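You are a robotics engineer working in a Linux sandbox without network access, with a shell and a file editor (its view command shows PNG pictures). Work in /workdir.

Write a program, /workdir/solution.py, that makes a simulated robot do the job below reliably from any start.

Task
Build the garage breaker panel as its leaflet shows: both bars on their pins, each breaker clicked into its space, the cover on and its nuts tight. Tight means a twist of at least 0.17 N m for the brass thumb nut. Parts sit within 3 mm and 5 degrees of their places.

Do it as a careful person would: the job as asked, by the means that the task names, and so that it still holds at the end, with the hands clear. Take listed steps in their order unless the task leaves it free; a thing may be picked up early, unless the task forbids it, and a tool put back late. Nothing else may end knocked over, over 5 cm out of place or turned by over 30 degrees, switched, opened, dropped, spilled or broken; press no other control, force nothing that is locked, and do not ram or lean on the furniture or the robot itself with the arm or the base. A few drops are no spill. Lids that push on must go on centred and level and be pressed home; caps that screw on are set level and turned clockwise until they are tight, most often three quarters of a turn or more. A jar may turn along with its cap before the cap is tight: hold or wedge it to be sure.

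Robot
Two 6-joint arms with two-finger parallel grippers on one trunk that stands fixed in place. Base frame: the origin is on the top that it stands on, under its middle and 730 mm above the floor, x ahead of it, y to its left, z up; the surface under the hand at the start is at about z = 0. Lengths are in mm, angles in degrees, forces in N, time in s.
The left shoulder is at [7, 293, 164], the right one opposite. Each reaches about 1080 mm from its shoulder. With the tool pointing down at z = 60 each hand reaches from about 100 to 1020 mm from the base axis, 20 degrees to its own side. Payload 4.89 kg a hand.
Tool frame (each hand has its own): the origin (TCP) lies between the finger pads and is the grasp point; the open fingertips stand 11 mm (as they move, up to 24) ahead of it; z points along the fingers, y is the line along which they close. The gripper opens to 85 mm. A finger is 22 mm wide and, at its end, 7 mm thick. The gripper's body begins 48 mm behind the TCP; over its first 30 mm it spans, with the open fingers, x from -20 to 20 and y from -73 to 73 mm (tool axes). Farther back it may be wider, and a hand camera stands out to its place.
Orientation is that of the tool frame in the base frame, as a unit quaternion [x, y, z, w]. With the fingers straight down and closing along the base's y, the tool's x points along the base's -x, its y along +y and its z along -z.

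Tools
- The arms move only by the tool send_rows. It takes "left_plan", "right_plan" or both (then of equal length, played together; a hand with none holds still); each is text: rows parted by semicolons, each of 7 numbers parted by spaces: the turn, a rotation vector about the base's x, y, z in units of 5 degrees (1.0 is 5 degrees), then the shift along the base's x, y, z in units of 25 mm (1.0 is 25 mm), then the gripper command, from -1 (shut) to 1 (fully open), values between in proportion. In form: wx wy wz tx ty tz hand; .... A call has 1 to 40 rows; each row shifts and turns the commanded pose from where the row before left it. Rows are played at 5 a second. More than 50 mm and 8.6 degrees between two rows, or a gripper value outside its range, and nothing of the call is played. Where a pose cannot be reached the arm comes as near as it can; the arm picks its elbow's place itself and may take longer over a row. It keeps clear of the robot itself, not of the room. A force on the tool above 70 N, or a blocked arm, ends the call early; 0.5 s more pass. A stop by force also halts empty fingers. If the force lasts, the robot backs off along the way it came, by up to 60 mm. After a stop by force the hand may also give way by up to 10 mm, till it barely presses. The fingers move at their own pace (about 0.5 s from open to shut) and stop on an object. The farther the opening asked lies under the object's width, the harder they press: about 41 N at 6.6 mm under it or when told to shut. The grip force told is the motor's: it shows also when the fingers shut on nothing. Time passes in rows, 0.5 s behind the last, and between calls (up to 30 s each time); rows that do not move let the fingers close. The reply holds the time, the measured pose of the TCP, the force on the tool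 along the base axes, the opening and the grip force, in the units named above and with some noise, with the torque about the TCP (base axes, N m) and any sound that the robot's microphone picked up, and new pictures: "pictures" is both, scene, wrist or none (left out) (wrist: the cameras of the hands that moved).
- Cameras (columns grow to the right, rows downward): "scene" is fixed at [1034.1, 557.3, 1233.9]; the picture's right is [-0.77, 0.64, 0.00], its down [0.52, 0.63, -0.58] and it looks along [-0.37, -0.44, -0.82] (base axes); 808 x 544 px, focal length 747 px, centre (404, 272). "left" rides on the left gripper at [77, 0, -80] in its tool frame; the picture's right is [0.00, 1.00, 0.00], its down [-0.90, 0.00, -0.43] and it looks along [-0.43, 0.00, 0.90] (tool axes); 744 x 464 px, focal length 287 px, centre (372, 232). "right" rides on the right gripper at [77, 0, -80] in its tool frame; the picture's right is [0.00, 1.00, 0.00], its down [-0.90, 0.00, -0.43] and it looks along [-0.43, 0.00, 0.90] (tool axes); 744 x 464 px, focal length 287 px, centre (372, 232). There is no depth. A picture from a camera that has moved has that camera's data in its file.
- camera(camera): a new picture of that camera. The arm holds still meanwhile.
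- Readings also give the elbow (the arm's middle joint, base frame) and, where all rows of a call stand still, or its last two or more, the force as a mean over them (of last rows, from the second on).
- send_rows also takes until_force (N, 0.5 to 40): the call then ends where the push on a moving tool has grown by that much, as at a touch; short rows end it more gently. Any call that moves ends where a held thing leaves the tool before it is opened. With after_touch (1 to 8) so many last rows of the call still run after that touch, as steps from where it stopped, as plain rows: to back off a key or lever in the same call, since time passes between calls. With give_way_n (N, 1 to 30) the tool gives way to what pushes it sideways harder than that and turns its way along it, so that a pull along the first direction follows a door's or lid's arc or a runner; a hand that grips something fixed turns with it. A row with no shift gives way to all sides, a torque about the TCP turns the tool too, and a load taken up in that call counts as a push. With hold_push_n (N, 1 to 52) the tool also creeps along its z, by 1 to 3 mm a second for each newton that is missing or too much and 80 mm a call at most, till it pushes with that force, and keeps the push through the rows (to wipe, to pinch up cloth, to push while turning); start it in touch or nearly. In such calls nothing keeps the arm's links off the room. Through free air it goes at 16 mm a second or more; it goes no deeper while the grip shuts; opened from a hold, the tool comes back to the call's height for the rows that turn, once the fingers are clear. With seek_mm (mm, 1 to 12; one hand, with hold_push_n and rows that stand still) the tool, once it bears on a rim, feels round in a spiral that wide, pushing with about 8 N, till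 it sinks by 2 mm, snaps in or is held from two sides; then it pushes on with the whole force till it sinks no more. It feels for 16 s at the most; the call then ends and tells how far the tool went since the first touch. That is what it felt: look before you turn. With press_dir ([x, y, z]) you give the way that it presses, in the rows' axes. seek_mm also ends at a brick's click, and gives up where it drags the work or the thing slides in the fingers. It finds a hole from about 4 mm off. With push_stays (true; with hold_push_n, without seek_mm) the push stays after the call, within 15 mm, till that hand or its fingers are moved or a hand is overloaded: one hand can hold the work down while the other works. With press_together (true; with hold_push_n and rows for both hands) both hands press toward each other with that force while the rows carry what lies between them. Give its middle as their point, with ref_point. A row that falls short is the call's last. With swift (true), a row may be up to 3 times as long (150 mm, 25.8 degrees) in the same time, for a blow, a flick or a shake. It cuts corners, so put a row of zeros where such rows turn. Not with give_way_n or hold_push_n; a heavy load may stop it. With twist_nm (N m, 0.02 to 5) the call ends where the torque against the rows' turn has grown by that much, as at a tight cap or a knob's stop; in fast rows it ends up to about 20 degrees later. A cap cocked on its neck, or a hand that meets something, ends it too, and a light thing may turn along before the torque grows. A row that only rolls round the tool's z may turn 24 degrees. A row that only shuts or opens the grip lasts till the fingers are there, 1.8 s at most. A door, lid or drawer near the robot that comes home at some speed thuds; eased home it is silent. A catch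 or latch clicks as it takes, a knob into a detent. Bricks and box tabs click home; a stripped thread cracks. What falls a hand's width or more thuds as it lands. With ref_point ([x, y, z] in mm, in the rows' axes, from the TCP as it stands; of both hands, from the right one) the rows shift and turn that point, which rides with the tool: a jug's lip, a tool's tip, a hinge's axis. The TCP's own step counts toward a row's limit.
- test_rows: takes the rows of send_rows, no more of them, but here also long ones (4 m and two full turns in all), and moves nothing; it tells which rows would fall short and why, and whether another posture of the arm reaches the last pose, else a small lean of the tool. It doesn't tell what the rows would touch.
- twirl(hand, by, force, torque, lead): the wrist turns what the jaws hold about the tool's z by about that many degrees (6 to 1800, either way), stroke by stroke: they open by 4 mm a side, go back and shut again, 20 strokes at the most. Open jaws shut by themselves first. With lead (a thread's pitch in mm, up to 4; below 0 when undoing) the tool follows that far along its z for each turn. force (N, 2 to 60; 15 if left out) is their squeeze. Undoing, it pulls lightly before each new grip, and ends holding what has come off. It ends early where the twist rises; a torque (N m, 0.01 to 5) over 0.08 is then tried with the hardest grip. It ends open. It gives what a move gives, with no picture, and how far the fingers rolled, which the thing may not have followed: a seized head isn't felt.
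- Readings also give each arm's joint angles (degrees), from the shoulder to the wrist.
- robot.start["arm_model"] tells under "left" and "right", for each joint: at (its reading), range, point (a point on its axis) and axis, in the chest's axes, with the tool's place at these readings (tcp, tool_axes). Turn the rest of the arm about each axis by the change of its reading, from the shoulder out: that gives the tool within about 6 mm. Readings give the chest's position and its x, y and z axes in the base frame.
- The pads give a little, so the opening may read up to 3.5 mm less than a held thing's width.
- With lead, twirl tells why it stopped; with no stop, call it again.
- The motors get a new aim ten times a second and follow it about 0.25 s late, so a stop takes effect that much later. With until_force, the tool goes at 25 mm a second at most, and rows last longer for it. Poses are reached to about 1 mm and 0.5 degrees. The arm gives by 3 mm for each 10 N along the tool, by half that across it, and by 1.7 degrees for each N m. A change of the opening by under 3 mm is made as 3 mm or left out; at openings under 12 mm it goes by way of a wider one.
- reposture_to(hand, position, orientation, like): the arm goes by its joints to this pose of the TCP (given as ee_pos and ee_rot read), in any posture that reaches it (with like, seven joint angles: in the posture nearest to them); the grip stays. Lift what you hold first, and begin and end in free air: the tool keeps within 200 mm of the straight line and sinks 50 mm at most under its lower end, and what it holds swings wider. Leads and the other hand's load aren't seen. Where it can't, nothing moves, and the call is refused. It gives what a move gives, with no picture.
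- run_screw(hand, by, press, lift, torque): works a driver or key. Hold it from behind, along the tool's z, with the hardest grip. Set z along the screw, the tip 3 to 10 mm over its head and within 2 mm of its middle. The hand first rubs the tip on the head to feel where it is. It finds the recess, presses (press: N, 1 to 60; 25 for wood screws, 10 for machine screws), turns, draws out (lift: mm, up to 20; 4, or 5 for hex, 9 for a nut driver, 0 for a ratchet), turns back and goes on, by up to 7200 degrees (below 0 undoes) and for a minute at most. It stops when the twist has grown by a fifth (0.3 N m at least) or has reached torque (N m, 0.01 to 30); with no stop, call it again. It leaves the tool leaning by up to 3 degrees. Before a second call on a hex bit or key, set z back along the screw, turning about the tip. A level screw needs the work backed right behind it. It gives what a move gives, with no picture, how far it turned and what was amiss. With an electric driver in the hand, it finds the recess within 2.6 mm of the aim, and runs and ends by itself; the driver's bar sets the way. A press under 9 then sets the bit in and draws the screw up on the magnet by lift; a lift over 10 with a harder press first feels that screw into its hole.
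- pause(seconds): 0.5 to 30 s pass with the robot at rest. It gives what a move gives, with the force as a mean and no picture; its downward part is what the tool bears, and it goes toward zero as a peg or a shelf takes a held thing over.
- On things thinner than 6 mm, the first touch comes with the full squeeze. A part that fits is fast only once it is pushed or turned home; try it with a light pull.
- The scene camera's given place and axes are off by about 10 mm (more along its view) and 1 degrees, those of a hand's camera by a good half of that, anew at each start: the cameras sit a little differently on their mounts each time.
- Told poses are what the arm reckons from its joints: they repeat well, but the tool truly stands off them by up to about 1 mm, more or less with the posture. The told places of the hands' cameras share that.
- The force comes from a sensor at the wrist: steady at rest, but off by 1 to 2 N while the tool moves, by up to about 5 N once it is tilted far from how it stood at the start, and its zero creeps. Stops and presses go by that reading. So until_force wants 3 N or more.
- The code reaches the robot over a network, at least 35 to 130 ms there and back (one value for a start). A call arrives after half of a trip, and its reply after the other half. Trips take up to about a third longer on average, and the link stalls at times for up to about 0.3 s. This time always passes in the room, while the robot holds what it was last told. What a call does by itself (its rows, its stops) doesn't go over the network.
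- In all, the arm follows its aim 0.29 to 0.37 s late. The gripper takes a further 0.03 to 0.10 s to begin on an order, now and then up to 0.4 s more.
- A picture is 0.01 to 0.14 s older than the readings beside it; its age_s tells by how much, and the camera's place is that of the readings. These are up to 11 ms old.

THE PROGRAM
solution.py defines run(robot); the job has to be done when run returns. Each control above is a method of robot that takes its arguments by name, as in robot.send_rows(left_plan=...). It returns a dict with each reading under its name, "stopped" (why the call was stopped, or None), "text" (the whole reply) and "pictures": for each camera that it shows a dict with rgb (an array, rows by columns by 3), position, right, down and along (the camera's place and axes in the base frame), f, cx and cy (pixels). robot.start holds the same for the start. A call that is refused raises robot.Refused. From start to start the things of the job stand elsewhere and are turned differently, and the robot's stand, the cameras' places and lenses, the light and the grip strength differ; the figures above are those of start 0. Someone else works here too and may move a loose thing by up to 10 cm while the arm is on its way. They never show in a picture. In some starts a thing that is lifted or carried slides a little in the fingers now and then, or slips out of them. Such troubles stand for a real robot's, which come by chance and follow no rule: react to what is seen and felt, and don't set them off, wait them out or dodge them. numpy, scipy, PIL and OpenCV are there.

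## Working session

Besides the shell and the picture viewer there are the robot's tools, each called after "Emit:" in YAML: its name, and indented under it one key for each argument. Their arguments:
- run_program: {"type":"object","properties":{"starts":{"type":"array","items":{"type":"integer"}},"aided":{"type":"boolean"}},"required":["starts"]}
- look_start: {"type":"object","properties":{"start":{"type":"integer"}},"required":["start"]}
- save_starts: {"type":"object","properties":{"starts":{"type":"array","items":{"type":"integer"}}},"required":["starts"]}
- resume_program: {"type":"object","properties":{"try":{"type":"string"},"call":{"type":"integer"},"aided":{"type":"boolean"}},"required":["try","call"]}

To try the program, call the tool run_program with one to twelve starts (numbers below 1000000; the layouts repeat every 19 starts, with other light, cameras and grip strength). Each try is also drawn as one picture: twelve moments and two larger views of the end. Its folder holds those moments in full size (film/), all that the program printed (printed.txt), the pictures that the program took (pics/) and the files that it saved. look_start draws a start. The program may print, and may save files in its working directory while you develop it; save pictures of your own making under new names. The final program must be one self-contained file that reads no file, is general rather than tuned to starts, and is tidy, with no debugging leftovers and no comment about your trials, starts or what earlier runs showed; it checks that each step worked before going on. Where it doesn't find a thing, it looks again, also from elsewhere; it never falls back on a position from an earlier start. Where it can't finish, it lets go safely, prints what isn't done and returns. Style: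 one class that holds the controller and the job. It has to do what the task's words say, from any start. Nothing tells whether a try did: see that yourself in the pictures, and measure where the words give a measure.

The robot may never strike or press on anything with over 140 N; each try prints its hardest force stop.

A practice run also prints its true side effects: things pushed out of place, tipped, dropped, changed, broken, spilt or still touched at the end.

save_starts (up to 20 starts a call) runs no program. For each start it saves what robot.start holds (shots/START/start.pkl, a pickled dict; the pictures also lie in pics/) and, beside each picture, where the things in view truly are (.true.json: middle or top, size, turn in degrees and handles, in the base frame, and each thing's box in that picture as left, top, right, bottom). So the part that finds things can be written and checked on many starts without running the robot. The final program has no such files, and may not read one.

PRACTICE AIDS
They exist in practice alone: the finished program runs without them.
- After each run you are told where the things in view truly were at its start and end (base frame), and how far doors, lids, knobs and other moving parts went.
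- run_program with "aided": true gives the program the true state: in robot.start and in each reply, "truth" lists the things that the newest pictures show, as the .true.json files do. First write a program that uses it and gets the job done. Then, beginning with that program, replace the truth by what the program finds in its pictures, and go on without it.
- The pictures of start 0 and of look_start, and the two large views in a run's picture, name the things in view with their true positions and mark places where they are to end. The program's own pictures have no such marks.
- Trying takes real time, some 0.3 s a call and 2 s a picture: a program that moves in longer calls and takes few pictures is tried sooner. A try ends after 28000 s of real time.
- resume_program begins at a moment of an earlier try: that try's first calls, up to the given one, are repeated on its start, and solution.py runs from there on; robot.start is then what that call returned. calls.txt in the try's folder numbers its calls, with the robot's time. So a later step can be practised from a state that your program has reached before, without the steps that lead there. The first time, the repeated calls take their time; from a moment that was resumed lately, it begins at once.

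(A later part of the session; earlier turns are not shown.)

```bash
cd /workdir && cat src/10_geom.py src/20_view.py src/30_models.py
```

```text
"""Builds the garage breaker panel of the leaflet: bars, breakers, cover, thumb nuts."""
import functools
import itertools
from types import SimpleNamespace

import cv2
import numpy as np
from scipy import ndimage
from scipy.optimize import least_squares
from scipy.spatial.transform import Rotation

HANDS = ("left", "right")
OTHER = {"left": "right", "right": "left"}
X, Y, Z = np.eye(3)
BOARD = 12.0


# ---------------------------------------------------------------- poses and boxes
# A pose is a 4 x 4 matrix in mm. A box is a row: centre (3), half sizes (3), axes (9).

def pose(position=(0, 0, 0), rotation=np.eye(3)):
    result = np.eye(4)
    result[:3, :3], result[:3, 3] = rotation, position
    return result


def shift(x=0.0, y=0.0, z=0.0):
    return pose((x, y, z))


def turn(axis, degrees):
    return pose(rotation=Rotation.from_rotvec(np.multiply(axis, degrees), degrees=True).as_matrix())


def unit(vectors):
    return vectors / np.maximum(np.linalg.norm(vectors, axis=-1, keepdims=True), 1e-9)


def cross(a, b):
    return a[..., [1, 2, 0]] * b[..., [2, 0, 1]] - a[..., [2, 0, 1]] * b[..., [1, 2, 0]]


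def frame(position, z, y):
    """The pose with this z axis whose y axis lies nearest to y."""
    z = unit(np.asarray(z, float))
    x = unit(cross(np.asarray(y), z))
    return pose(position, np.column_stack([x, cross(z, x), z]))


def inverse(p):
    return pose(-p[:3, :3].T @ p[:3, 3], p[:3, :3].T)


def moved(p, points):
    return np.asarray(points, float) @ p[:3, :3].T + p[:3, 3]


def turned_about(p, point, axis, degrees):
    return pose(point) @ turn(axis, degrees) @ pose(-np.asarray(point)) @ p


def difference(a, b):
    """Shift (mm) and rotation vector (degrees) that lead from pose a to pose b."""
    return b[:3, 3] - a[:3, 3], Rotation.from_matrix(b[:3, :3] @ a[:3, :3].T).as_rotvec(degrees=True)


def distance(a, b):
    return tuple(float(np.linalg.norm(part)) for part in difference(a, b))


def line(a, b, step=48.0, angle=8.3):
    """Poses along the straight way from a to b, without a."""
    way, rotation = difference(a, b)
    count = int(max(1, np.ceil(np.linalg.norm(way) / step), np.ceil(np.linalg.norm(rotation) / angle)))
    return [pose(a[:3, 3] + way * k / count, turn(rotation, k / count)[:3, :3] @ a[:3, :3])
            for k in range(1, count + 1)]


def box(x0, x1, y0, y1, z0, z1):
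    low, high = np.array([x0, y0, z0], float), np.array([x1, y1, z1], float)
    return np.r_[(low + high) / 2, abs(high - low) / 2, np.eye(3).ravel()]


def beam(a, b, radius, side):
    """The box round a link from a to b."""
    axes = frame(a, b - a, side)[:3, :3]
    return np.r_[(a + b) / 2, radius, radius, np.linalg.norm(b - a) / 2, axes.ravel()]


def placed(p, boxes):
    axes = p[:3, :3] @ boxes[:, 6:].reshape(-1, 3, 3)
    return np.c_[moved(p, boxes[:, :3]), boxes[:, 3:6], axes.reshape(-1, 9)]


def gap(first, second, limit=60.0):
    """The least gap between two sets of boxes by separating axes; below 0 where they overlap."""
    if not len(first) or not len(second):
        return limit
    offset = first[:, None, :3] - second[None, :, :3]
    local = np.einsum("ijk,jkl->ijl", offset, second[:, 6:].reshape(-1, 3, 3))
    rough = (abs(local) - second[:, 3:6]).max(2) - np.linalg.norm(first[:, 3:6], axis=1)[:, None]
    i, j = np.nonzero(rough < limit)
    if not len(i):
        return limit
    a, b = (s[:, 6:].reshape(-1, 3, 3).transpose(0, 2, 1) for s in (first[i], second[j]))
    axes = np.concatenate([a, b, unit(cross(a[:, :, None], b[:, None]).reshape(-1, 9, 3) + 1e-7)], 1)
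    apart = abs(axes @ offset[i, j][..., None])
    apart -= abs(axes @ a.transpose(0, 2, 1)) @ first[i, 3:6, None]
    apart -= abs(axes @ b.transpose(0, 2, 1)) @ second[j, 3:6, None]
    return min(limit, float(apart.max(1).min()))


def inside(points, boxes, margin=0.0):
    """Which of the points lie in one of the boxes."""
    result = np.zeros(points.shape[:-1], bool)
    for b in boxes:
        result |= (abs((points - b[:3]) @ b[6:].reshape(3, 3)) < b[3:6] + margin).all(-1)
    return result


def hidden(eye, points, boxes, slack=0.6):
    """Which of the points have one of the boxes between them and the eye."""
    if not len(boxes) or not len(points):
        return np.zeros(len(points), bool)
    axes, rays = boxes[:, 6:].reshape(-1, 3, 3).transpose(2, 0, 1), points - eye
    step = 1 / (axes @ rays.T + 1e-9)
    middle, half = (axes * (boxes[:, :3] - eye)).sum(2)[..., None] * step, abs((boxes.T[3:6, :, None] - 0.05) * step)
    enter, leave = (middle - half).max(0), (middle + half).min(0)
    return ((enter < leave) & (leave > 0) & (enter < 1 - slack / np.linalg.norm(rays, axis=1))).any(0)


# ---------------------------------------------------------------- the robot's shape

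DOWN = turn(Y, 180)
CAMERA_MOUNT = frame((77, 0, -80), (-0.4297, 0, 0.903), (-0.903, 0, -0.4297))
UPPER_ARM, FOREARM, WRIST_SIDE, WRIST_LINK, WRIST_TO_TCP = 425.0, 392.0, 134.0, 100.0, 242.0
JOINT_LOW = np.array([-165, -90, 12, -60, 22, -171.0])
JOINT_HIGH = np.array([165, 105, 158, 265, 158, 171.0])
OPEN = 85.0


def fingertip(width):
    """How far the fingertips stand ahead of the TCP at this opening."""
    return np.sqrt(57.1 ** 2 - (width / 2 - 4.9) ** 2) - 32.8


def gripper_boxes(width):
    """Pads, their brackets, knuckles, links, body and camera in the tool frame."""
    tip, half = fingertip(width), width / 2
    boxes = []
    for wide, inner, outer, back, front in ((11, 0, 7, 37.5, 0), (7.5, 7, 13, 45, 4), (14, 0, 32, 60, 39)):
        boxes += [box(-wide, wide, s * (half + inner), s * (half + outer), tip - back, tip - front)
                  for s in (-1, 1)]
    reach = max(half + 32, 62)
    camera = placed(CAMERA_MOUNT, box(-24, 24, -24, 24, -28, 1)[None])[0]
    return np.array(boxes + [box(-20, 20, -reach, reach, -100, -45), box(-38, 38, -38, 38, -150, -78),
                             box(30, 75, -12, 12, -135, -100), camera])


def arm_forward(base, side, joints):
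    """The tool's pose and the boxes of the arm's links; side is 1 for the right arm, else -1."""
    pan, lift, elbow, pitch, swing, roll = np.radians(joints)
    out = np.array([np.cos(pan), side * np.sin(pan), 0])
    across = cross(Z, out)
    inward = side * across

    def along(angle):
        return np.sin(angle) * out + np.cos(angle) * Z

    middle = base + UPPER_ARM * along(lift)
    end = middle + FOREARM * along(lift + elbow)
    link = along(lift + elbow - pitch + np.pi / 2)
    first = end + WRIST_SIDE * inward
    wrist = first + WRIST_LINK * link
    z = np.sin(swing) * cross(across, link) + np.cos(swing) * inward
    x = -np.cos(roll) * link - side * np.sin(roll) * cross(z, link)
    tool = pose(wrist + WRIST_TO_TCP * z, np.column_stack([x, cross(z, x), z]))
    links = [beam(base + 138 * inward, middle + 138 * inward, 47, across),
             beam(middle - 55 * inward, middle + 205 * inward, 60, Z),
             beam(middle, end, 45, across), beam(end - 55 * inward, first, 44, link),
             beam(first - 58 * link, wrist, 44, across), beam(wrist - 58 * z, wrist + 100 * z, 44, link)]
    return tool, np.array(links)


def arm_gap(links, boxes, limit):
    """The least gap between an arm's links and boxes. The upper arm is round, and thicker by the shoulder."""
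    along = np.linspace(0, UPPER_ARM, 30)
    axis = links[0, :3] + (along[:, None] - UPPER_ARM / 2) * links[0, 8::3]
    local = np.einsum("ijk,jkl->ijl", axis[:, None] - boxes[:, :3], boxes[:, 6:].reshape(-1, 3, 3))
    apart = np.linalg.norm(np.maximum(abs(local) - boxes[:, 3:6], 0), axis=2).min(1, initial=1e3)
    return min(gap(links[1:], boxes, limit + 3) - 3, (apart - np.interp(along, (120, 190), (54, 47))).min())


def arm_inverse(base, side, tool):
    """The joint angles for a tool pose with the elbow up, or None where it is out of reach."""
    z = tool[:3, 2]
    wrist = tool[:3, 3] - WRIST_TO_TCP * z - base
    radius = np.hypot(wrist[0], wrist[1])
    if radius < WRIST_SIDE + 25:
        return None
    heading = np.arctan2(wrist[1], wrist[0]) - side * np.arcsin(WRIST_SIDE / radius)
    out = np.array([np.cos(heading), np.sin(heading), 0])
    across = cross(Z, out)
    link = unit(cross(z, across))
    ahead, up = (wrist - WRIST_LINK * link) @ out, (wrist - WRIST_LINK * link) @ Z
    cosine = (ahead ** 2 + up ** 2 - UPPER_ARM ** 2 - FOREARM ** 2) / (2 * UPPER_ARM * FOREARM)
    if abs(cosine) > 1:
        return None
    elbow = np.arccos(cosine)
    lift = np.arctan2(ahead, up) - np.arctan2(FOREARM * np.sin(elbow), UPPER_ARM + FOREARM * cosine)
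    pitch = lift + elbow + np.arctan2(link @ Z, link @ out)
    swing = np.arccos(np.clip(side * z @ across, -1, 1))
    roll = np.arctan2(-side * cross(z, link) @ tool[:3, 0], -link @ tool[:3, 0])
    joints = np.degrees([side * heading, lift, elbow, pitch, swing, roll])
    return joints if (joints > JOINT_LOW).all() and (joints < JOINT_HIGH).all() else None



# ---------------------------------------------------------------- pictures

CORNERS = np.array(list(itertools.product((-1, 1), repeat=3)))


def corners(boxes):
    axes = boxes[:, 6:].reshape(-1, 3, 3)
    return boxes[:, None, :3] + (CORNERS * boxes[:, None, 3:6]) @ axes.transpose(0, 2, 1)


def take_view(picture, hand, robot_boxes):
    """A hand camera's picture with its told pose and the robot's parts that may block it."""
    axes = Rotation.from_matrix(np.array([picture[k] for k in ("right", "down", "along")]).T).as_matrix()
    view = SimpleNamespace(hand=hand, rgb=np.array(picture["rgb"], np.uint8), f=picture["f"],
                           centre=np.array([picture["cx"], picture["cy"]]) - 0.5,
                           told=pose(picture["position"], axes))
    view.smooth = cv2.GaussianBlur(view.rgb.astype(np.float32), (0, 0), 0.6)
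    view.robot = robot_boxes[(moved(inverse(view.told), corners(robot_boxes))[..., 2] > 5).all(1)]
    return view


def mount_view(view, mount, wood):
    """Corrects the camera's pose, masks the robot, and fits the wood's tones to this picture's brightness."""
    view.camera, view.maps = view.told @ mount, {}
    view.free = np.ones(view.rgb.shape[:2], np.uint8)
    for outline in project(view, corners(view.robot)):
        cv2.fillConvexPoly(view.free, cv2.convexHull(outline.astype(np.int32)), 0)
    every = tones(view.smooth[::4, ::4][view.free[::4, ::4] > 0])
    like = every[(np.linalg.norm(every[:, :2] - wood[:2], axis=1) < 0.1) & (every[:, 2] > wood[2] - 0.9)]
    view.wood = np.median(np.r_[like, [wood] * 300], axis=0)
    return view


def wood_tones(views):
    """The colour standard of one camera: the tones of the wood, which is the warmer half of the bench."""
    bench, seen = lattice(250, 750, -400, 400, 0, 0, counts=(51, 81, 1)), []
    for view in views:
        pixels = project(view, bench)
        column, row = pixels[within(view, pixels)].astype(int).T
        seen.append(view.smooth[row, column][view.free[row, column] > 0])
    every = tones(np.concatenate(seen))
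    warmth = every[:, 0] - every[:, 1]
    wood = np.median(every[warmth > np.median(warmth)], axis=0)
    for _ in range(3):
        wood = np.median(every[np.linalg.norm(every[:, :2] - wood[:2], axis=1) < 0.1], axis=0)
    return wood


def project(view, points):
    local = (points - view.camera[:3, 3]) @ view.camera[:3, :3]
    return local[..., :2] * view.f / np.maximum(local[..., 2:], 1.0) + view.centre


def camera_rays(view, pixels):
    return unit(np.c_[(pixels - view.centre) / view.f, np.ones(len(pixels))])


def within(view, pixels, border=3):
    return ((pixels > border) & (pixels < np.array(view.free.shape[::-1]) - 1 - border)).all(-1)


def sample(image, pixels):
    """The image at a table of pixels, interpolated."""
    return cv2.remap(image, pixels.astype(np.float32), None, cv2.INTER_LINEAR)


def tones(rgb):
    """Red and blue against green, and the brightness, as logarithms."""
    r, g, b = np.moveaxis(np.log(rgb + 6), -1, 0)
    return np.stack([r - g, b - g, g], -1)


# Each hue is a stretch in the plane of the first two tones, reckoned from the wood's.
HUES = {"wood": (-0.02, 0.04, 0.08, -0.12), "grey": (-0.22, 0.36, -0.14, 0.22),
        "brass": (0.03, -0.36, 0.2, -0.85), "yellow": (-0.15, -0.5, 0.0, -1.4),
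        "copper": (0.3, -0.18, 0.85, -0.65), "red": (0.65, 0.2, 1.1, 0.05),
        "green": (-0.6, -0.08, -1.0, -0.22), "blue": (-0.5, 0.65, -0.95, 0.85)}


def hue_tables():
    grid = np.moveaxis(np.mgrid[-100:100, -100:100] / 50, 0, -1)
    weights = {}
    for name, ends in HUES.items():
        start, way = np.array(ends[:2]), np.subtract(ends[2:], ends[:2])
        nearest = start + np.clip((grid - start) @ way / (way @ way), 0, 1)[..., None] * way
        weights[name] = np.exp(-np.linalg.norm(grid - nearest, axis=-1) / 0.04)
    tables = {name: weight / sum(weights.values()) for name, weight in weights.items()}
    tables.update(dark=tables["grey"], white=tables["grey"], silver=tables["grey"], thing=1 - tables["wood"],
                  brass=tables["brass"] + 0.7 * tables["yellow"], yellow=tables["yellow"] + 0.7 * tables["brass"],
                  glossy=0.45 + 0.55 * (tables["brass"] + 0.7 * tables["yellow"]), any=np.ones(grid.shape[:2]))
    return {name: table.astype(np.float32) for name, table in tables.items()}


HUE_TABLES = hue_tables()
BRIGHTNESS = {"dark": (-9, -0.45), "white": (-0.3, 9), "silver": (-0.65, 9)}


def likeness(view, rgb, paint):
    """How well colours seen in a view suit a paint, from 0 to 1."""
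    tone = tones(rgb) - view.wood
    cell = np.clip(tone[..., :2] * 50 + 100.5, 0, 199).astype(int)
    result = HUE_TABLES[paint][cell[..., 0], cell[..., 1]]
    if paint == "dark":
        result = np.maximum(result, np.clip((-0.95 - tone[..., 2]) * 4, 0, 1) * (tone[..., 0] < 0.3))
    if paint in BRIGHTNESS:
        low, high = BRIGHTNESS[paint]
        result = result * np.clip(0.5 + np.minimum(tone[..., 2] - low, high - tone[..., 2]) * 3, 0, 1)
    return result


def small_move(values):
    return pose(values[:3], Rotation.from_rotvec(values[3:], degrees=True).as_matrix())


def calibrate(views, landmarks=()):
    """How each camera sits on its mount.

    The rays to like features have to meet, most of them on the bench, and the edges of the landmarks
    (models with level poses) have to lie where the pictures show them.
    """
    sift = cv2.SIFT_create(1200, contrastThreshold=0.012, enable_precise_upscale=True)
    found = [sift.detectAndCompute(cv2.cvtColor(v.rgb, cv2.COLOR_RGB2GRAY), v.free) for v in views]
    rays = [camera_rays(v, cv2.KeyPoint_convert(keys)) for v, (keys, _) in zip(views, found)]
    pairs = []
    for i, j in itertools.combinations(range(len(views)), 2):
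        if np.linalg.norm(views[i].told[:3, 3] - views[j].told[:3, 3]) > 60:
            matches = cv2.BFMatcher().knnMatch(found[i][1], found[j][1], k=2)
            pairs += [(i, j, *rays[i][a.queryIdx], *rays[j][a.trainIdx])
                      for a, b in matches if a.distance < 0.7 * b.distance]
    pairs = np.array(pairs)
    edges = [(k, i, match_edges(model, place, view, *shown, 3)) for k, (model, place) in enumerate(landmarks)
             for i, view in enumerate(views) if len((shown := visible_edges(model, place, view, NO_BOXES))[0])]

    def mounts(values):
        return dict(zip(HANDS, map(small_move, values[:12].reshape(2, 6))))

    def meeting(cameras):
        first, second = cameras[pairs[:, 0].astype(int)], cameras[pairs[:, 1].astype(int)]
        a = np.einsum("nij,nj->ni", first[:, :3, :3], pairs[:, 2:5])
        b = np.einsum("nij,nj->ni", second[:, :3, :3], pairs[:, 5:8])
        between, normal = second[:, :3, 3] - first[:, :3, 3], np.cross(a, b)
        sine = np.linalg.norm(normal, axis=1) + 1e-6
        depth = (np.cross(between, b) * normal).sum(1) / sine ** 2
        return (between * normal).sum(1) / sine, first[:, 2, 3] + depth * a[:, 2], sine

    def errors(values, levels):
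        mounted = mounts(values)
        cameras = np.array([view.told @ mounted[view.hand] for view in views])
        miss, height, sine = meeting(cameras)
        off = np.where(height < BOARD / 2, height, height - BOARD) * sine
        terms = [miss, off * levels, values[:12] * np.tile([0.15, 0.15, 0.15, 1.2, 1.2, 1.2], 2)]
        for k, i, (offset, score, slopes) in edges:
            place, (x, y, yaw) = landmarks[k][1], values[12:].reshape(-1, 3)[k]
            seen = views[i].camera @ inverse(cameras[i]) @ place @ shift(x, y) @ turn(Z, yaw)
            terms.append(score * (offset - slopes @ np.r_[difference(place, seen)]))
        return np.concatenate(terms)

    values = np.zeros(12 + 3 * len(landmarks))
    miss, height, _ = meeting(np.array([view.told for view in views]))
    pairs = pairs[(abs(miss) < 25) & (height > -40) & (height < 120)]
    for scale, levels in ((4, 0), (1.5, 0), (0.7, 0), (1, 0.5), (0.6, 0.7)):
        values = least_squares(errors, values, args=(levels,), loss="cauchy", f_scale=scale, max_nfev=15).x
    return mounts(values)


# ---------------------------------------------------------------- the parts' shapes
# An edge sample is a row: point, direction, the two faces' normals, the way out from its rounded edge.

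PITCH, SEAT, BAR_SEAT, RIM, NUT_SEAT, STUD_TOP = 19.6, 10.0, 30.0, 53.0, 54.3, 70.0
PINS = [(x, y) for y in (60, -60) for x in (-45, 45)]
STUDS = [(x, y) for y in (68, -68) for x in (-133, 133)]


def rectangle(x0, x1, y0, y1):
    return np.array([(x0, y0), (x1, y0), (x1, y1), (x0, y1)], float)


def circle(radius, x=0, y=0, count=20):
    angles = np.arange(count) * 2 * np.pi / count
    return np.c_[np.cos(angles), np.sin(angles)] * radius * (1 + 3.3 / count ** 2) + (x, y)


def edge_samples(a, b, first, second, out, step):
    count = max(1, round(np.linalg.norm(b - a) / step))
    return [np.r_[a + (b - a) * (k + 0.5) / count, unit(b - a), first, second, out] for k in range(count)]


def prism(outline, low, high, step=4.0):
    rows = []
    normals = unit(np.cross(np.c_[np.roll(outline, -1, 0) - outline, 0 * outline[:, 0]], Z))
    for k, (a, b) in enumerate(zip(outline, np.roll(outline, -1, 0))):
        side, before = normals[k], normals[k - 1]
        rows += edge_samples(np.r_[a, low], np.r_[a, high], side, before, side + before, step)
        for z, face in ((low, -Z), (high, Z)):
            rows += edge_samples(np.r_[a, z], np.r_[b, z], side, face, side + face, step)
    return rows


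def mark(outline, z, face=Z, hole=False, step=4.0):
    """The border of a patch or a hole in a level face."""
    rows = []
    for a, b in zip(outline, np.roll(outline, -1, 0)):
        out = np.cross(np.r_[b - a, 0], Z) * (-1 if hole else 1)
        rows += edge_samples(np.r_[a, z], np.r_[b, z], face, -face, out, step)
    return rows


def block(*limits, step=4.0):
    return prism(rectangle(*limits[:4]), *limits[4:], step)


def lattice(*limits, counts):
    axes = [np.linspace(low, high, n) for low, high, n in zip(limits[::2], limits[1::2], counts)]
    return np.stack(np.meshgrid(*axes), -1).reshape(-1, 3)


def faces(limits, step):
    """Points on a block's faces, each with its normal."""
    rows, spans = [], np.reshape(limits, (3, 2)).astype(float)
    for axis, end in itertools.product(range(3), range(2)):
        within_face = spans + (2.5, -2.5)
        within_face[axis] = spans[axis, end]
        points = lattice(*within_face.ravel(), counts=1 + np.ceil(np.diff(within_face)[:, 0] / step).astype(int))
        rows += [np.r_[point, np.eye(3)[axis] * (2 * end - 1)] for point in points]
    return np.array(rows)


def shape(boxes, edges, skin=(), creases=False, rounding=0.01):
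    """A part's model: solid boxes, edge samples by the paint inside them, surface points by their paint."""
    boxes = np.array([box(*b) if len(b) == 6 else b for b in boxes])
    samples = np.concatenate([rows for _, rows in edges])
    samples[:, 12:] = rounding * unit(samples[:, 12:])
    return SimpleNamespace(boxes=boxes, creases=creases, edges=samples,
                           paints=np.concatenate([[paint] * len(rows) for paint, rows in edges]),
                           skin={paint: rows[~inside(rows[:, :3] + 0.5 * rows[:, 3:], boxes)] for paint, rows in skin})


def joined(pieces):
    """One model of several, each with its pose."""
    edges = []
    for model, place in pieces:
        rows = model.edges.reshape(-1, 5, 3) @ place[:3, :3].T
        rows[:, 0] += place[:3, 3]
        edges.append(rows.reshape(-1, 15))
    return SimpleNamespace(boxes=np.concatenate([placed(place, model.boxes) for model, place in pieces]),
                           edges=np.concatenate(edges), paints=np.concatenate([model.paints for model, _ in pieces]),
                           creases=False, skin={})


def breaker_shape(colour, poles):
    half = (poles * PITCH - 0.6) / 2
    body, cap = (-half, half, -37, 37, 0, 42), (0.5 - half, half - 0.5, -22, 22, 42, 58)
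    toggle = (4.7 - half, half - 4.7, -15, -7.5, 58, 66)
    cap_top = mark(rectangle(*toggle[:4]), 58, hole=True)
    return shape([body, cap, toggle], [("dark", block(*body) + block(*toggle, step=2.5)),
                                       (colour, block(*cap, step=3) + cap_top)],
                 [("dark", faces(body, 12)), (colour, faces(cap, 7))], rounding=0.35)


BAR = (-60, 60, -6, 6, 0, 12)
SCREWS = sum((mark(circle(2.8, x, count=8), 13) for x in range(-30, 31, 10)), [])


def bar_shape(metal):
    holes = sum((mark(circle(3.2, x, count=8), z, face, hole=True)
                 for x in (-45, 45) for z, face in ((12, Z), (0, -Z))), [])
    top = [row for row in block(*BAR, step=3) if row[2] == 12]
    rest = [row for row in block(*BAR, step=3) if row[2] < 12]
    return shape([BAR], [(metal, top + holes), ("any", rest + SCREWS)], [(metal, faces(BAR, 7))], creases=True)


def nut_shape():
    solids = [placed(turn(Z, angle), box(-11.2, 11.2, -4.6, 4.6, 4, 14)[None])[0] for angle in range(0, 180, 45)]
    edges = prism(circle(12.5), 4, 14, 3) + prism(circle(6, count=14), 0, 4, 2)
    edges += mark(circle(3.1, count=24), 14, hole=True) + mark(circle(3.1, count=24), 0, -Z, hole=True)
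    skin = [(x * 12, y * 12, z, x, y, 0) for x, y in circle(1, count=16) for z in (7, 11)]
    skin += [(x, y, z, *normal) for x, y in circle(8.5, count=5) for z, normal in ((14, Z), (4, -Z))]
    return shape(solids + [(-5, 5, -5, 5, 0, 4)], [("glossy", edges)], [("brass", np.array(skin))],
                 creases=True, rounding=0.2)


def cover_shape():
    tabs = [(-30, 30, y - 2, y + 2, 1.3, 20) for y in (-45, 45)]
    plate = [(-150, 150, 23, 85, 0, 1.3), (-150, 150, -85, -23, 0, 1.3),
             (-150, -118, -23, 23, 0, 1.3), (118, 150, -23, 23, 0, 1.3)]
    edges = block(-150, 150, -85, 85, 0, 1.3, step=8) + mark(rectangle(-118, 118, -23, 23), 1.3, hole=True, step=8)
    edges += sum((mark(circle(4, x, y, 10), 1.3, hole=True) for x, y in STUDS), [])
    return shape(plate + tabs, [("silver", edges), ("any", block(*tabs[0]) + block(*tabs[1]))],
                 [("silver", np.concatenate([faces(strip, 25) for strip in plate[:2]]))])


def panel_shape():
    walls = [(-150, 150, 83, 85, 0, 51.5), (-150, 150, -85, -83, 0, 51.5),
             (-150, -148, -85, 85, 0, 51.5), (148, 150, -85, 85, 0, 51.5), (-150, 150, -85, 85, 0, 2)]
    pan = [(-120.6, 120.6, -43, 43, 2, 9), (-120.6, 120.6, 38.5, 43, 9, 18), (-120.6, 120.6, -43, -38.5, 9, 18)]
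    posts = [(x - r, x + r, y - r, y + r, low, high)
             for x, y in STUDS for r, low, high in ((6, 2, RIM), (2.7, RIM, STUD_TOP))]
    pins = [(x - r, x + r, y - r, y + r, low, high)
            for x, y in PINS for r, low, high in ((4.5, 2, BAR_SEAT), (2.5, BAR_SEAT, 42))]
    stabs = [(x - 0.8, x + 0.8, 12, 28, 9, 21) for x in (np.arange(12) - 5.5) * PITCH]
    dark = [row for row in block(-120.6, 120.6, -43, 43, 2, 18, step=7) if abs(row[1]) > 38.5]
    dark += [row for row in block(-120.6, 120.6, -38, 38, 2, 9) if abs(row[4]) > 0.5 and row[2] > 5]
    dark += sum((prism(circle(5.5, x, y, 12), 2, BAR_SEAT, 6) for x, y in PINS), [])
    return shape(walls + pan + posts + pins + stabs,
                 [("grey", block(-150, 150, -85, 85, 0, 51.5, step=6)), ("dark", dark),
                  ("copper", mark(rectangle(-117.6, 117.6, 12, 28), 9.5, step=6))])


def stud_shape():
    length = STUD_TOP - NUT_SEAT
    return shape([(-2, 2, -2, 2, 0, length)], [("any", prism(circle(3, count=16), 0, length, 1))])


def leaflet_shape():
    """The sheet leans back over its prop; its printed face looks along -y."""
    sheet = shape([(-212, 212, 0, 300, -4, 0)], [("white", mark(rectangle(-212, 212, 0, 300), 0, step=12))])
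    return joined([(sheet, shift(z=4) @ turn(X, 60))])


def board_shape():
    slab = (-419, 419, -169, 169, 0, BOARD)
    return shape([slab], [("wood", block(*slab, step=12))], creases=True)


POLES = {"white": 2, "green": 2, "blue": 1, "red": 1, "yellow": 1}
BARS = {"silver": 60, "copper": -60}
SHAPES = {**{colour: breaker_shape(colour, poles) for colour, poles in POLES.items()},
          **{metal: bar_shape(metal) for metal in BARS}, "screws": shape([BAR], [("any", SCREWS)]),
          "nut": nut_shape(), "cover": cover_shape(), "panel": panel_shape(), "stud": stud_shape(),
          "leaflet": leaflet_shape(), "board": board_shape()}
```

```bash
cd /workdir && cat src/40_fit.py src/45_find.py
```

```text
# ---------------------------------------------------------------- fitting shapes to pictures

NO_BOXES = np.zeros((0, 15))


def visible_edges(model, place, view, others):
    """The numbers of the edge samples that a view shows, and which of them are creases."""
    eye = moved(inverse(place), view.camera[:3, 3])
    sight = unit(eye - model.edges[:, :3])
    first, second = (sight * model.edges[:, 6:9]).sum(1), (sight * model.edges[:, 9:12]).sum(1)
    crease = (first > 0.05) & (second > 0.05)
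    sharp = (model.edges[:, 6:9] * model.edges[:, 9:12]).sum(1) < 0.5
    points = moved(place, model.edges[:, :3])
    shown = np.nonzero(((first * second < 0) | (crease & sharp & model.creases))
                       & within(view, project(view, points)))[0]
    blockers = np.concatenate([placed(place, model.boxes), view.robot, others])
    shown = shown[~hidden(view.camera[:3, 3], points[shown], blockers)]
    return shown, crease[shown]


def match_edges(model, place, view, shown, crease, reach):
    """For each sample: how far the picture's edge lies off, how sure that is, and the slope by the pose."""
    rows = model.edges[shown]
    points = moved(place, rows[:, :3] - rows[:, 12:15])
    pixels = project(view, points)
    along = unit(project(view, points + 0.1 * rows[:, 3:6] @ place[:3, :3].T) - pixels)
    normal = along[:, ::-1] * (1, -1)
    out = project(view, points + 0.1 * rows[:, 12:15] @ place[:3, :3].T) - pixels
    normal *= np.where((normal * out).sum(1) < 0, -1, 1)[:, None]
    steps = np.arange(-reach - 2, reach + 3)
    spots = pixels[:, None] + steps[:, None] * normal[:, None]
    colours = sum(sample(view.smooth, spots + k * along[:, None]) for k in (-1, 0, 1)) / 3
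    inside = np.zeros(colours.shape[:2])
    for paint in set(model.paints[shown]):
        chosen = model.paints[shown] == paint
        inside[chosen] = likeness(view, colours[chosen], paint)
    slope = np.linalg.norm(colours[:, 2:] - colours[:, :-2], axis=2)
    before, middle, after = slope[:, :-2], slope[:, 1:-1], slope[:, 2:]
    contrast = middle / (np.linalg.norm(colours[:, 2:-2], axis=2) + 40)
    plain = (crease | np.isin(model.paints[shown], ("any", "wood")))[:, None]
    score = contrast ** 2 / (contrast ** 2 + 0.1 ** 2) * (middle >= before) * (middle > after)
    score *= (0.1 + 0.9 * np.maximum(inside[:, :-4], inside[:, 1:-3])) * np.where(plain, 0.8, 1 - 0.6 * inside[:, 4:])
    best = (score * np.exp(-(steps[2:-2] / reach) ** 2)).argmax(1)
    before, middle, after, score = (a[np.arange(len(best)), best] for a in (before, middle, after, score))
    offset = best - reach + np.clip(0.5 * (after - before) / np.maximum(2 * middle - before - after, 1e-3), -1, 1)
    depth = (points - view.camera[:3, 3]) @ view.camera[:3, 2]
    pull = np.c_[normal * view.f, -(normal * (pixels - view.centre)).sum(1)] @ view.camera[:3, :3].T / depth[:, None]
    return offset, score, np.c_[pull, np.radians(np.cross(points - place[:3, 3], pull))]


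def fit(model, place, views, others=NO_BOXES, reaches=(8, 6, 4, 3, 2, 2), sigma=(20,) * 6, axes=np.eye(3)):
    """Draws a model onto the pictures' edges. Gives its pose and the share of edges that are borne out.

    sigma tells how freely the pose may change: mm along and degrees about the given axes.
    """
    spread = np.kron(np.eye(2), axes) / sigma
    start, stiffness, quality = place, spread @ spread.T, 0.0
    for number, reach in enumerate(reaches):
        if number % 2 == 0:
            sights = [(view, *visible_edges(model, place, view, others)) for view in views]
        matches = [match_edges(model, place, *sight, reach) for sight in sights if len(sight[1])]
        if sum(len(m[0]) for m in matches) < 25:
            return place, 0.0
        offset, score, slopes = map(np.concatenate, zip(*matches))
        gone, step = np.r_[difference(start, place)], np.zeros(6)
        for _ in range(4):
            weight = score / (1 + ((offset - slopes @ step) / (0.3 * reach)) ** 2)
            step = np.linalg.solve(slopes.T @ (slopes * weight[:, None]) + stiffness,
                                   slopes.T @ (weight * offset) - stiffness @ gone)
        place = pose(place[:3, 3] + step[:3], small_move(step)[:3, :3] @ place[:3, :3])
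        quality = float(np.mean(score * np.exp(-((offset - slopes @ step) / 1.2) ** 2)))
    return place, quality


# ---------------------------------------------------------------- finding things

BENCH_LOW, BENCH_HIGH = np.array([40.0, -620.0]), np.array([1000.0, 620.0])
WIDE = (14, 12, 8, 5, 3, 2)
LEVEL = (30, 30, 0.005, 0.002, 0.002, 5)


def paint_picture(view, paint):
    """How well each pixel suits a paint, from 0 to 255."""
    if paint not in view.maps:
        view.maps[paint] = np.uint8(255 * likeness(view, view.smooth, paint).clip(0, 1))
    return view.maps[paint]


def paint_share(views, points, *paints):
    """For each paint, the share of the views in which it shows at these points."""
    flat = points.reshape(-1, 3)
    total, count = np.zeros((len(paints), len(flat)), np.float32), np.zeros(len(flat), np.float32)
    for view, first in itertools.product(views, range(0, len(flat), 50000)):
        pixels = project(view, flat[first:first + 50000])
        seen = np.nonzero(within(view, pixels, 0))[0]
        column, row = np.round(pixels[seen]).astype(int).T
        free = view.free[row, column] > 0
        seen, column, row = first + seen[free], column[free], row[free]
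        count[seen] += 1
        for k, paint in enumerate(paints):
            total[k, seen] += paint_picture(view, paint)[row, column]
    return (total / 255 / np.maximum(count + 0.3, min(2, len(views)))).reshape(len(paints), *points.shape[:-1])


def bench_grid(cell, heights):
    axes = [np.arange(low, high, cell) for low, high in zip(BENCH_LOW, BENCH_HIGH)] + [heights]
    return np.stack(np.meshgrid(*map(np.float32, axes), indexing="ij", copy=False), -1)


def best_spots(share, cell, pattern, count, step=3):
    """Level poses at which a pattern of rectangles (length, width, offset, weight) suits a map best."""
    size, found = int(np.hypot(*share.shape)), []
    for yaw in range(0, 360 if any(p[2] for p in pattern) else 180, step):
        rotation = turn(Z, yaw)[:2, :2]
        to_grid = np.c_[rotation, np.array(share.shape) / 2 - rotation @ (size / 2, size / 2)]
        turned = cv2.warpAffine(share.T, to_grid, (size, size), flags=cv2.INTER_LINEAR | cv2.WARP_INVERSE_MAP)
        score = sum(weight * np.roll(cv2.blur(turned, (int(length / cell) | 1, int(width / cell) | 1)),
                                     -round(offset / cell), 0) for length, width, offset, weight in pattern)
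        for _ in range(count):
            _, value, _, spot = cv2.minMaxLoc(score)
            found.append((value, BENCH_LOW + cell * (to_grid @ (*spot, 1)), yaw))
            cv2.circle(score, spot, round(pattern[0][0] / 3 / cell), -9, -1)
    spots = []
    for _, middle, yaw in sorted(found, key=lambda f: -f[0]):
        if len(spots) < count and all(np.linalg.norm(middle - s[:2, 3]) > pattern[0][0] / 3 for s in spots):
            spots.append(shift(*middle) @ turn(Z, yaw))
    return spots


def paint_map(views, paint, height, cell):
    return paint_share(views, bench_grid(cell, [height])[:, :, 0], paint)[0]


def grain_match(views, height, cell):
    """How well the views agree on the wood's grain if it lies at this height."""
    grid = bench_grid(cell, [height])[:, :, 0]
    total, power, count = np.zeros((3, *grid.shape[:2]), np.float32)
    for view in views:
        pixels = project(view, grid)
        level = tones(sample(view.smooth, pixels))[..., 2]
        wood = within(view, pixels) & (sample(paint_picture(view, "wood") * view.free, pixels) > 127)
        seen = cv2.erode(wood.astype(np.uint8), np.ones((5, 5)))
        grain = np.clip(level - cv2.GaussianBlur(level, (0, 0), 1.5), -0.04, 0.04) * seen
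        total, power, count = total + grain, power + grain ** 2, count + seen
    return cv2.blur(total ** 2 - power, (7, 7)) / (cv2.blur(power * (count - 1), (7, 7)) + 1e-4)


def best(fits):
    return max(fits, key=lambda f: f[1], default=(np.eye(4), 0.0))


def best_fit(model, guesses, views, others=NO_BOXES, **options):
    return best(fit(model, guess, views, others, **options) for guess in guesses)


def find_board(views):
    raised = grain_match(views, BOARD, 2.0) - grain_match(views, 0, 2.0)
    spots = best_spots(np.clip(raised, -0.3, 0.3), 2.0, [(840, 340, 0, 1)], 1, 2)
    return best_fit(SHAPES["board"], spots, views, reaches=WIDE, sigma=LEVEL)


def find_leaflet(views, board):
    pattern = [(424, 40, 20, 1.6), (540, 40, 20, -0.9), (424, 30, -15, -1), (424, 100, 70, 0.5)]
    beside = abs(moved(inverse(board), bench_grid(5.0, [0])[:, :, 0])[..., :2]) > (480, 160)
    spots = best_spots(paint_map(views, "white", 4, 5.0) * (beside[..., 1] & ~beside[..., 0]), 5.0, pattern, 2)
    guesses = [spot @ shift(x) for spot in spots for x in (-50, -25, 0, 25, 50)]
    return best_fit(SHAPES["leaflet"], guesses, views, reaches=WIDE, sigma=LEVEL)


def find_panel(model, views):
    spots = best_spots(paint_map(views, "thing", 45, 4.0), 4.0, [(300, 170, 0, 1.6), (350, 220, 0, -1.3)], 4)
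    guesses = [shift(z=BOARD) @ spot @ turn(Z, yaw) for spot in spots for yaw in (0, 180)]
    return best_fit(model, guesses, views, reaches=WIDE, sigma=LEVEL)


def peaks(volume, grid, size, least, count):
    """The places of the highest local maxima of a volume."""
    volume = ndimage.gaussian_filter(volume, (1.3, 1.3, 0.8))
    top = (volume == ndimage.maximum_filter(volume, size)) & (volume > least)
    return grid[top][np.argsort(-volume[top])][:count]


LYING = [turn(Y, 90 + pitch) @ turn(Z, roll) for pitch, roll in ((0, 0), (-15, 0), (15, 0), (0, -12), (0, 12))]
YAWS = np.array([turn(Z, yaw) for yaw in range(0, 360, 10)])


def lowest(kind, place):
    return corners(solid(kind, place))[..., 2].min()


def breaker_guesses(colour, seed, views):
    """Poses of a lying, upright or upended breaker with its cap near the seed whose top suits the pictures."""
    volumes = paint_share(views, seed + np.moveaxis(np.mgrid[-90:91:3, -90:91:3, -90:91:3], 0, -1), colour, "dark")
    offsets = lattice(-12, 12, -12, 12, 0, 0, counts=(7, 7, 1))

    def mean(volume, points):
        cells = ((points @ YAWS[:, :3, :3].transpose(0, 2, 1))[:, None] + offsets[:, None]) / 3 + 30.5
        return volume[tuple(np.moveaxis(np.clip(cells, 0, 60).astype(int), -1, 0))].mean(-1)

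    guesses = []
    for rests, count in ((LYING, 4), ([np.eye(4)], 1), ([turn(X, 90)], 1)):
        ranked = []
        for rest in (r @ shift(z=-50) for r in rests):
            for rise in {0.0} | {level - seed[2] - lowest(colour, rest) for level in (0, BOARD)}:
                if abs(rise) > 25:
                    continue
                place, score = shift(z=rise) @ rest, 0
                for volume, paint, weight in zip(volumes, (colour, "dark"), (0.8, 0.4)):
                    skin = SHAPES[colour].skin[paint]
                    top = moved(place, skin[skin[:, 3:] @ place[2, :3] > 0.7, :3])
                    low, high = top.min(0) - 7, top.max(0) + 7
                    rim = lattice(low[0], high[0], low[1], high[1], *[top[:, 2].mean()] * 2, counts=(5, 5, 1))
                    rim = rim[((rim <= low) | (rim >= high))[:, :2].any(1)]
                    score = score + mean(volume, top) - weight * mean(volume, rim)
                ranked += [(row.max(), pose(seed + offsets[row.argmax()]) @ yaw @ place) for row, yaw in zip(score, YAWS)]
        chosen = []
        for _, guess in sorted(ranked, key=lambda r: -r[0]):
            if len(chosen) < count and all(guess[:3, 2] @ g[:3, 2] < 0.95 or abs(guess[:3, 1] @ g[:3, 1]) < 0.95
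                                           for g in chosen):
                chosen.append(guess)
        guesses += chosen
    return guesses


def colour_match(kind, place, views, others):
    """The share of a part's visible surface that has the colour it should. A bar's sides mirror the bench."""
    blockers, shares = np.concatenate([solid(kind, place), others]), []
    for paint, skin in SHAPES[kind].skin.items():
        points, normals, values = moved(place, skin[:, :3]), skin[:, 3:] @ place[:3, :3].T, [0.5] * 4
        for view in views:
            eye = view.camera[:3, 3]
            facing = ((unit(eye - points) * normals).sum(1) > 0.3) & ((normals[:, 2] > 0.6) | (kind not in BARS))
            shown = points[facing & within(view, project(view, points))]
            shown = shown[~hidden(eye, shown, np.concatenate([blockers, view.robot]), 1.5)]
            if len(shown):
                values += list(likeness(view, sample(view.smooth, project(view, shown)[None])[0], paint))
        shares.append(np.mean(values))
    return min(shares, default=1.0)


def right_way_round(colour, place, views, others, lead=0.0):
    """Of the two poses that a breaker's outline allows, the one whose toggle suits the pictures."""
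    toggle = SHAPES[colour].boxes[2]
    points = toggle[:3] + lattice(-0.5, 0.5, -0.5, 0.5, -0.2, 0.7, counts=(3, 3, 3)) * toggle[3:6]
    both = [place, place @ turn(Z, 180)]
    blockers = np.concatenate([placed(place, SHAPES[colour].boxes[:2]), others])
    for view in views:
        spots = np.array([moved(option, points) for option in both])
        pixels = project(view, spots)
        unseen = hidden(view.camera[:3, 3], spots.reshape(-1, 3), np.concatenate([blockers, view.robot]))
        seen = (within(view, pixels) & ~unseen.reshape(2, -1)).all(0)
        dark = likeness(view, sample(view.smooth, pixels), "dark")
        lead += (dark[0] - dark[1]) @ seen / len(points)
    return both[int(lead < 0)]


def showing(views, point):
    return [view for view in views if within(view, project(view, point), 0)]


def solid(kind, place):
    return placed(place, SHAPES[kind].boxes)


def rated(kind, place, views, others, **options):
    """Fits a part; its rating is the share of its edges and colours that the pictures bear out."""
    place, quality = fit(SHAPES[kind], place, views, others, **options)
    return place, quality * colour_match(kind, place, views, others)


def steadiness(kind, place, others):
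    """From 0 to 1, how well a part rests on the others rather than floats over them or sticks in them."""
    leeway = 2 if kind == "nut" else 9 if kind in BARS else 18
    sunk, lowered = (-gap(solid(kind, shift(z=z) @ place), others) for z in (0, -leeway - 3))
    return 1 / (1 + (max(0, sunk - 2.5) / (4 if kind in POLES else 2)) ** 2 + (max(0, 3 - lowered) / 1.5) ** 2)


def resting(kind, place, views, others, **options):
    place, rating = rated(kind, place, views, others, **options)
    return place, rating * steadiness(kind, place, others)


def breaker_at(colour, seed, views, others):
    rough = [rated(colour, guess, views, others, reaches=(7, 5, 4, 3)) for guess in breaker_guesses(colour, seed, views)]
    return best(resting(colour, right_way_round(colour, place, views, others), views, others, reaches=(5, 4, 3, 2))
                for place, _ in sorted(rough, key=lambda f: -f[1])[:2])


NUT_TURNS = [np.eye(4), turn(X, 180)] + [yaw @ turn(X, tilt) for tilt, step in ((34, 2), (60, 4), (90, 3), (146, 4))
                                         for yaw in YAWS[::step]]


def facing_views(place, points, views, others, least):
    """The views that show all these points of a face that looks along the pose's z: weight and tones of each."""
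    for view in views:
        eye, pixels = view.camera[:3, 3], project(view, points)
        facing = unit(eye - points.mean(0)) @ place[:3, 2]
        if facing > least and within(view, pixels).all() and not hidden(eye, points, np.r_[others, view.robot]).any():
            yield facing ** 4, tones(sample(view.smooth, pixels[None])[0])


def nut_hole(place, views, others):
    """From 0 to 1, how clearly a nut's hole shows where this pose has it; a half if it is out of sight."""
    spots, weights, values = np.c_[np.r_[[(0, 0)], circle(5.3, count=8)], np.zeros(9)], [0.05], [0.5]
    for face, least in ((place @ shift(z=14), 0.35), (place @ turn(X, 180), 0.75)):
        for weight, tone in facing_views(face, moved(face, spots), views, others, least):
            weights.append(weight)
            values.append(np.clip((np.median(tone[1:, 2]) - tone[0, 2]) / 0.5, 0, 1))
    return np.average(values, weights=weights)


def nut_at(seed, views, others):
    """The flat faces may mirror the light, so the colour has no say in the choice of the pose."""
    def fitted(guess, chosen_views, reaches, firmness):
        place, quality = fit(SHAPES["nut"], guess, chosen_views, others, reaches, (20, 20, 20, 0.2, 0.2, 20))
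        return place, quality * (0.3 + 0.9 * nut_hole(place, views, others)) * steadiness("nut", place, others) ** firmness

    def remoteness(view):
        return np.linalg.norm(view.camera[:3, 3] - seed) + 1e3 * hidden(view.camera[:3, 3], seed[None], view.robot)[0]

    def grounded(guess):
        rise = min((level - lowest("nut", guess) for level in (0, BOARD)), key=abs)
        return shift(z=rise) @ guess if abs(rise) < 8 else guess

    nearest = sorted(views, key=remoteness)[:5]
    reaches = (13, 10, 7, 5, 4, 3) if remoteness(nearest[0]) < 300 else (7, 5, 4, 3)
    rough = [fitted(grounded(pose(seed) @ rest @ shift(z=-9)), nearest, reaches, 0.3) for rest in NUT_TURNS]
    place, rating = best(fitted(guess, views, (4, 3, 3, 2, 2, 2), 1)
                         for guess, _ in rough[:2] + sorted(rough[2:], key=lambda f: -f[1])[:8])
    return place, rating * colour_match("nut", place, views, others)


def bar_marks(place, views, others):
    """Evidence for or against the holes, and the row of screws, on the face of a bar that should bear them."""
    along = np.arange(-56.0, 57)
    seen = list(facing_views(place, moved(place, np.c_[along, 0 * along, 0 * along + 12.5]), views, others, 0.5))
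    if not seen:
        return np.zeros(2)
    weights, profiles = zip(*seen)
    profile, row = np.average(profiles, 0, weights), abs(along) <= 35
    hole, beside = (profile[np.isin(abs(along), xs)].mean(0) for xs in ((44, 45, 46), (37, 38, 52, 53)))
    screws = (profile[row] - profile[row].mean(0)).T @ np.exp(2j * np.pi * along[row] / 10) / row.sum()
    return sum(weights) * np.minimum(1, (np.linalg.norm(hole - beside) / 0.2 - 1, np.linalg.norm(screws) / 0.011 - 1))


def shows_screws(place, view):
    """Whether a close view shows screw heads on the face of a bar that should bear them."""
    return fit(SHAPES["screws"], place, [view], reaches=(3, 2, 2), sigma=(1, 1) + (0.01,) * 4, axes=place[:3, :3])[1] > 0.1


def bar_at(metal, spot, views, others):
    place, rating = resting(metal, spot @ shift(z=-6), views, others, reaches=(10, 8, 6, 4, 3, 2),
                            sigma=(20, 20, 20, 0.5, 5, 20), axes=spot[:3, :3])
    rolls = [place @ shift(z=6) @ turn(X, roll) @ shift(z=-6) for roll in (0, 90, 180, 270)]
    holes, screws = np.transpose([bar_marks(roll, views, others) for roll in rolls])
    evidence = holes + np.roll(holes, 2) + screws - np.roll(screws, 2)
    return rolls[evidence.argmax()], rating * (1 if holes.max() > 0.1 else 0.5)


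def find_parts(kind, count, views, others, board):
    """Likely poses and ratings, best first, for count parts of a kind on and round the board."""
    def shares(grid, *paints):
        near = (abs(moved(inverse(board), grid[:, :, 0])[..., :2]) < (530, 400)).all(-1)
        result = np.zeros((len(paints), *grid.shape[:-1]), np.float32)
        result[:, near] = paint_share(views, grid[near], *paints)
        likely = result[0] > 0.15
        result[0, likely] *= ~inside(grid[likely], others, 3)
        return result

    fits = []
    if kind == "cover":
        pattern = [(300, 170, 0, 2.2), (340, 210, 0, -1.6), (236, 46, 0, -0.5)]
        fits = [resting(kind, shift(z=height) @ spot, views, others, reaches=WIDE + (2, 2)) for height in (8, 25, 66, 85)
                for spot in best_spots(paint_map(views, "silver", height, 4.0), 4.0, pattern, 3)]
    elif kind in BARS:
        pattern = [(120, 12, 0, 2.2), (140, 36, 0, -1), (170, 12, 0, -1.7)]
        for height in (12, 28, 54):
            spots = best_spots(shares(bench_grid(3.0, [height]), kind)[0, :, :, 0], 3.0, pattern, 4)
            fits += [bar_at(kind, shift(z=height - 6) @ spot, showing(views, spot[:3, 3]), others) for spot in spots]
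    else:
        grid = bench_grid(4.0, np.arange(6, 110, 5.0))
        share, dark = shares(grid, "brass" if kind == "nut" else kind, "dark")
        if kind != "nut":
            share *= ndimage.maximum_filter(ndimage.uniform_filter(dark, 3), 11)
        fits = [nut_at(seed, showing(views, seed), others) if kind == "nut"
                else breaker_at(kind, seed, showing(views, seed), others)
                for seed in peaks(share, grid, (7, 7, 9), 0.25, 2 * count + 3)]
    found = []
    for place, rating in sorted(fits, key=lambda f: -f[1]):
        if all(gap(solid(kind, place), solid(kind, p)) > -5 for p, _ in found):
            found.append((place, rating))
    return found
```

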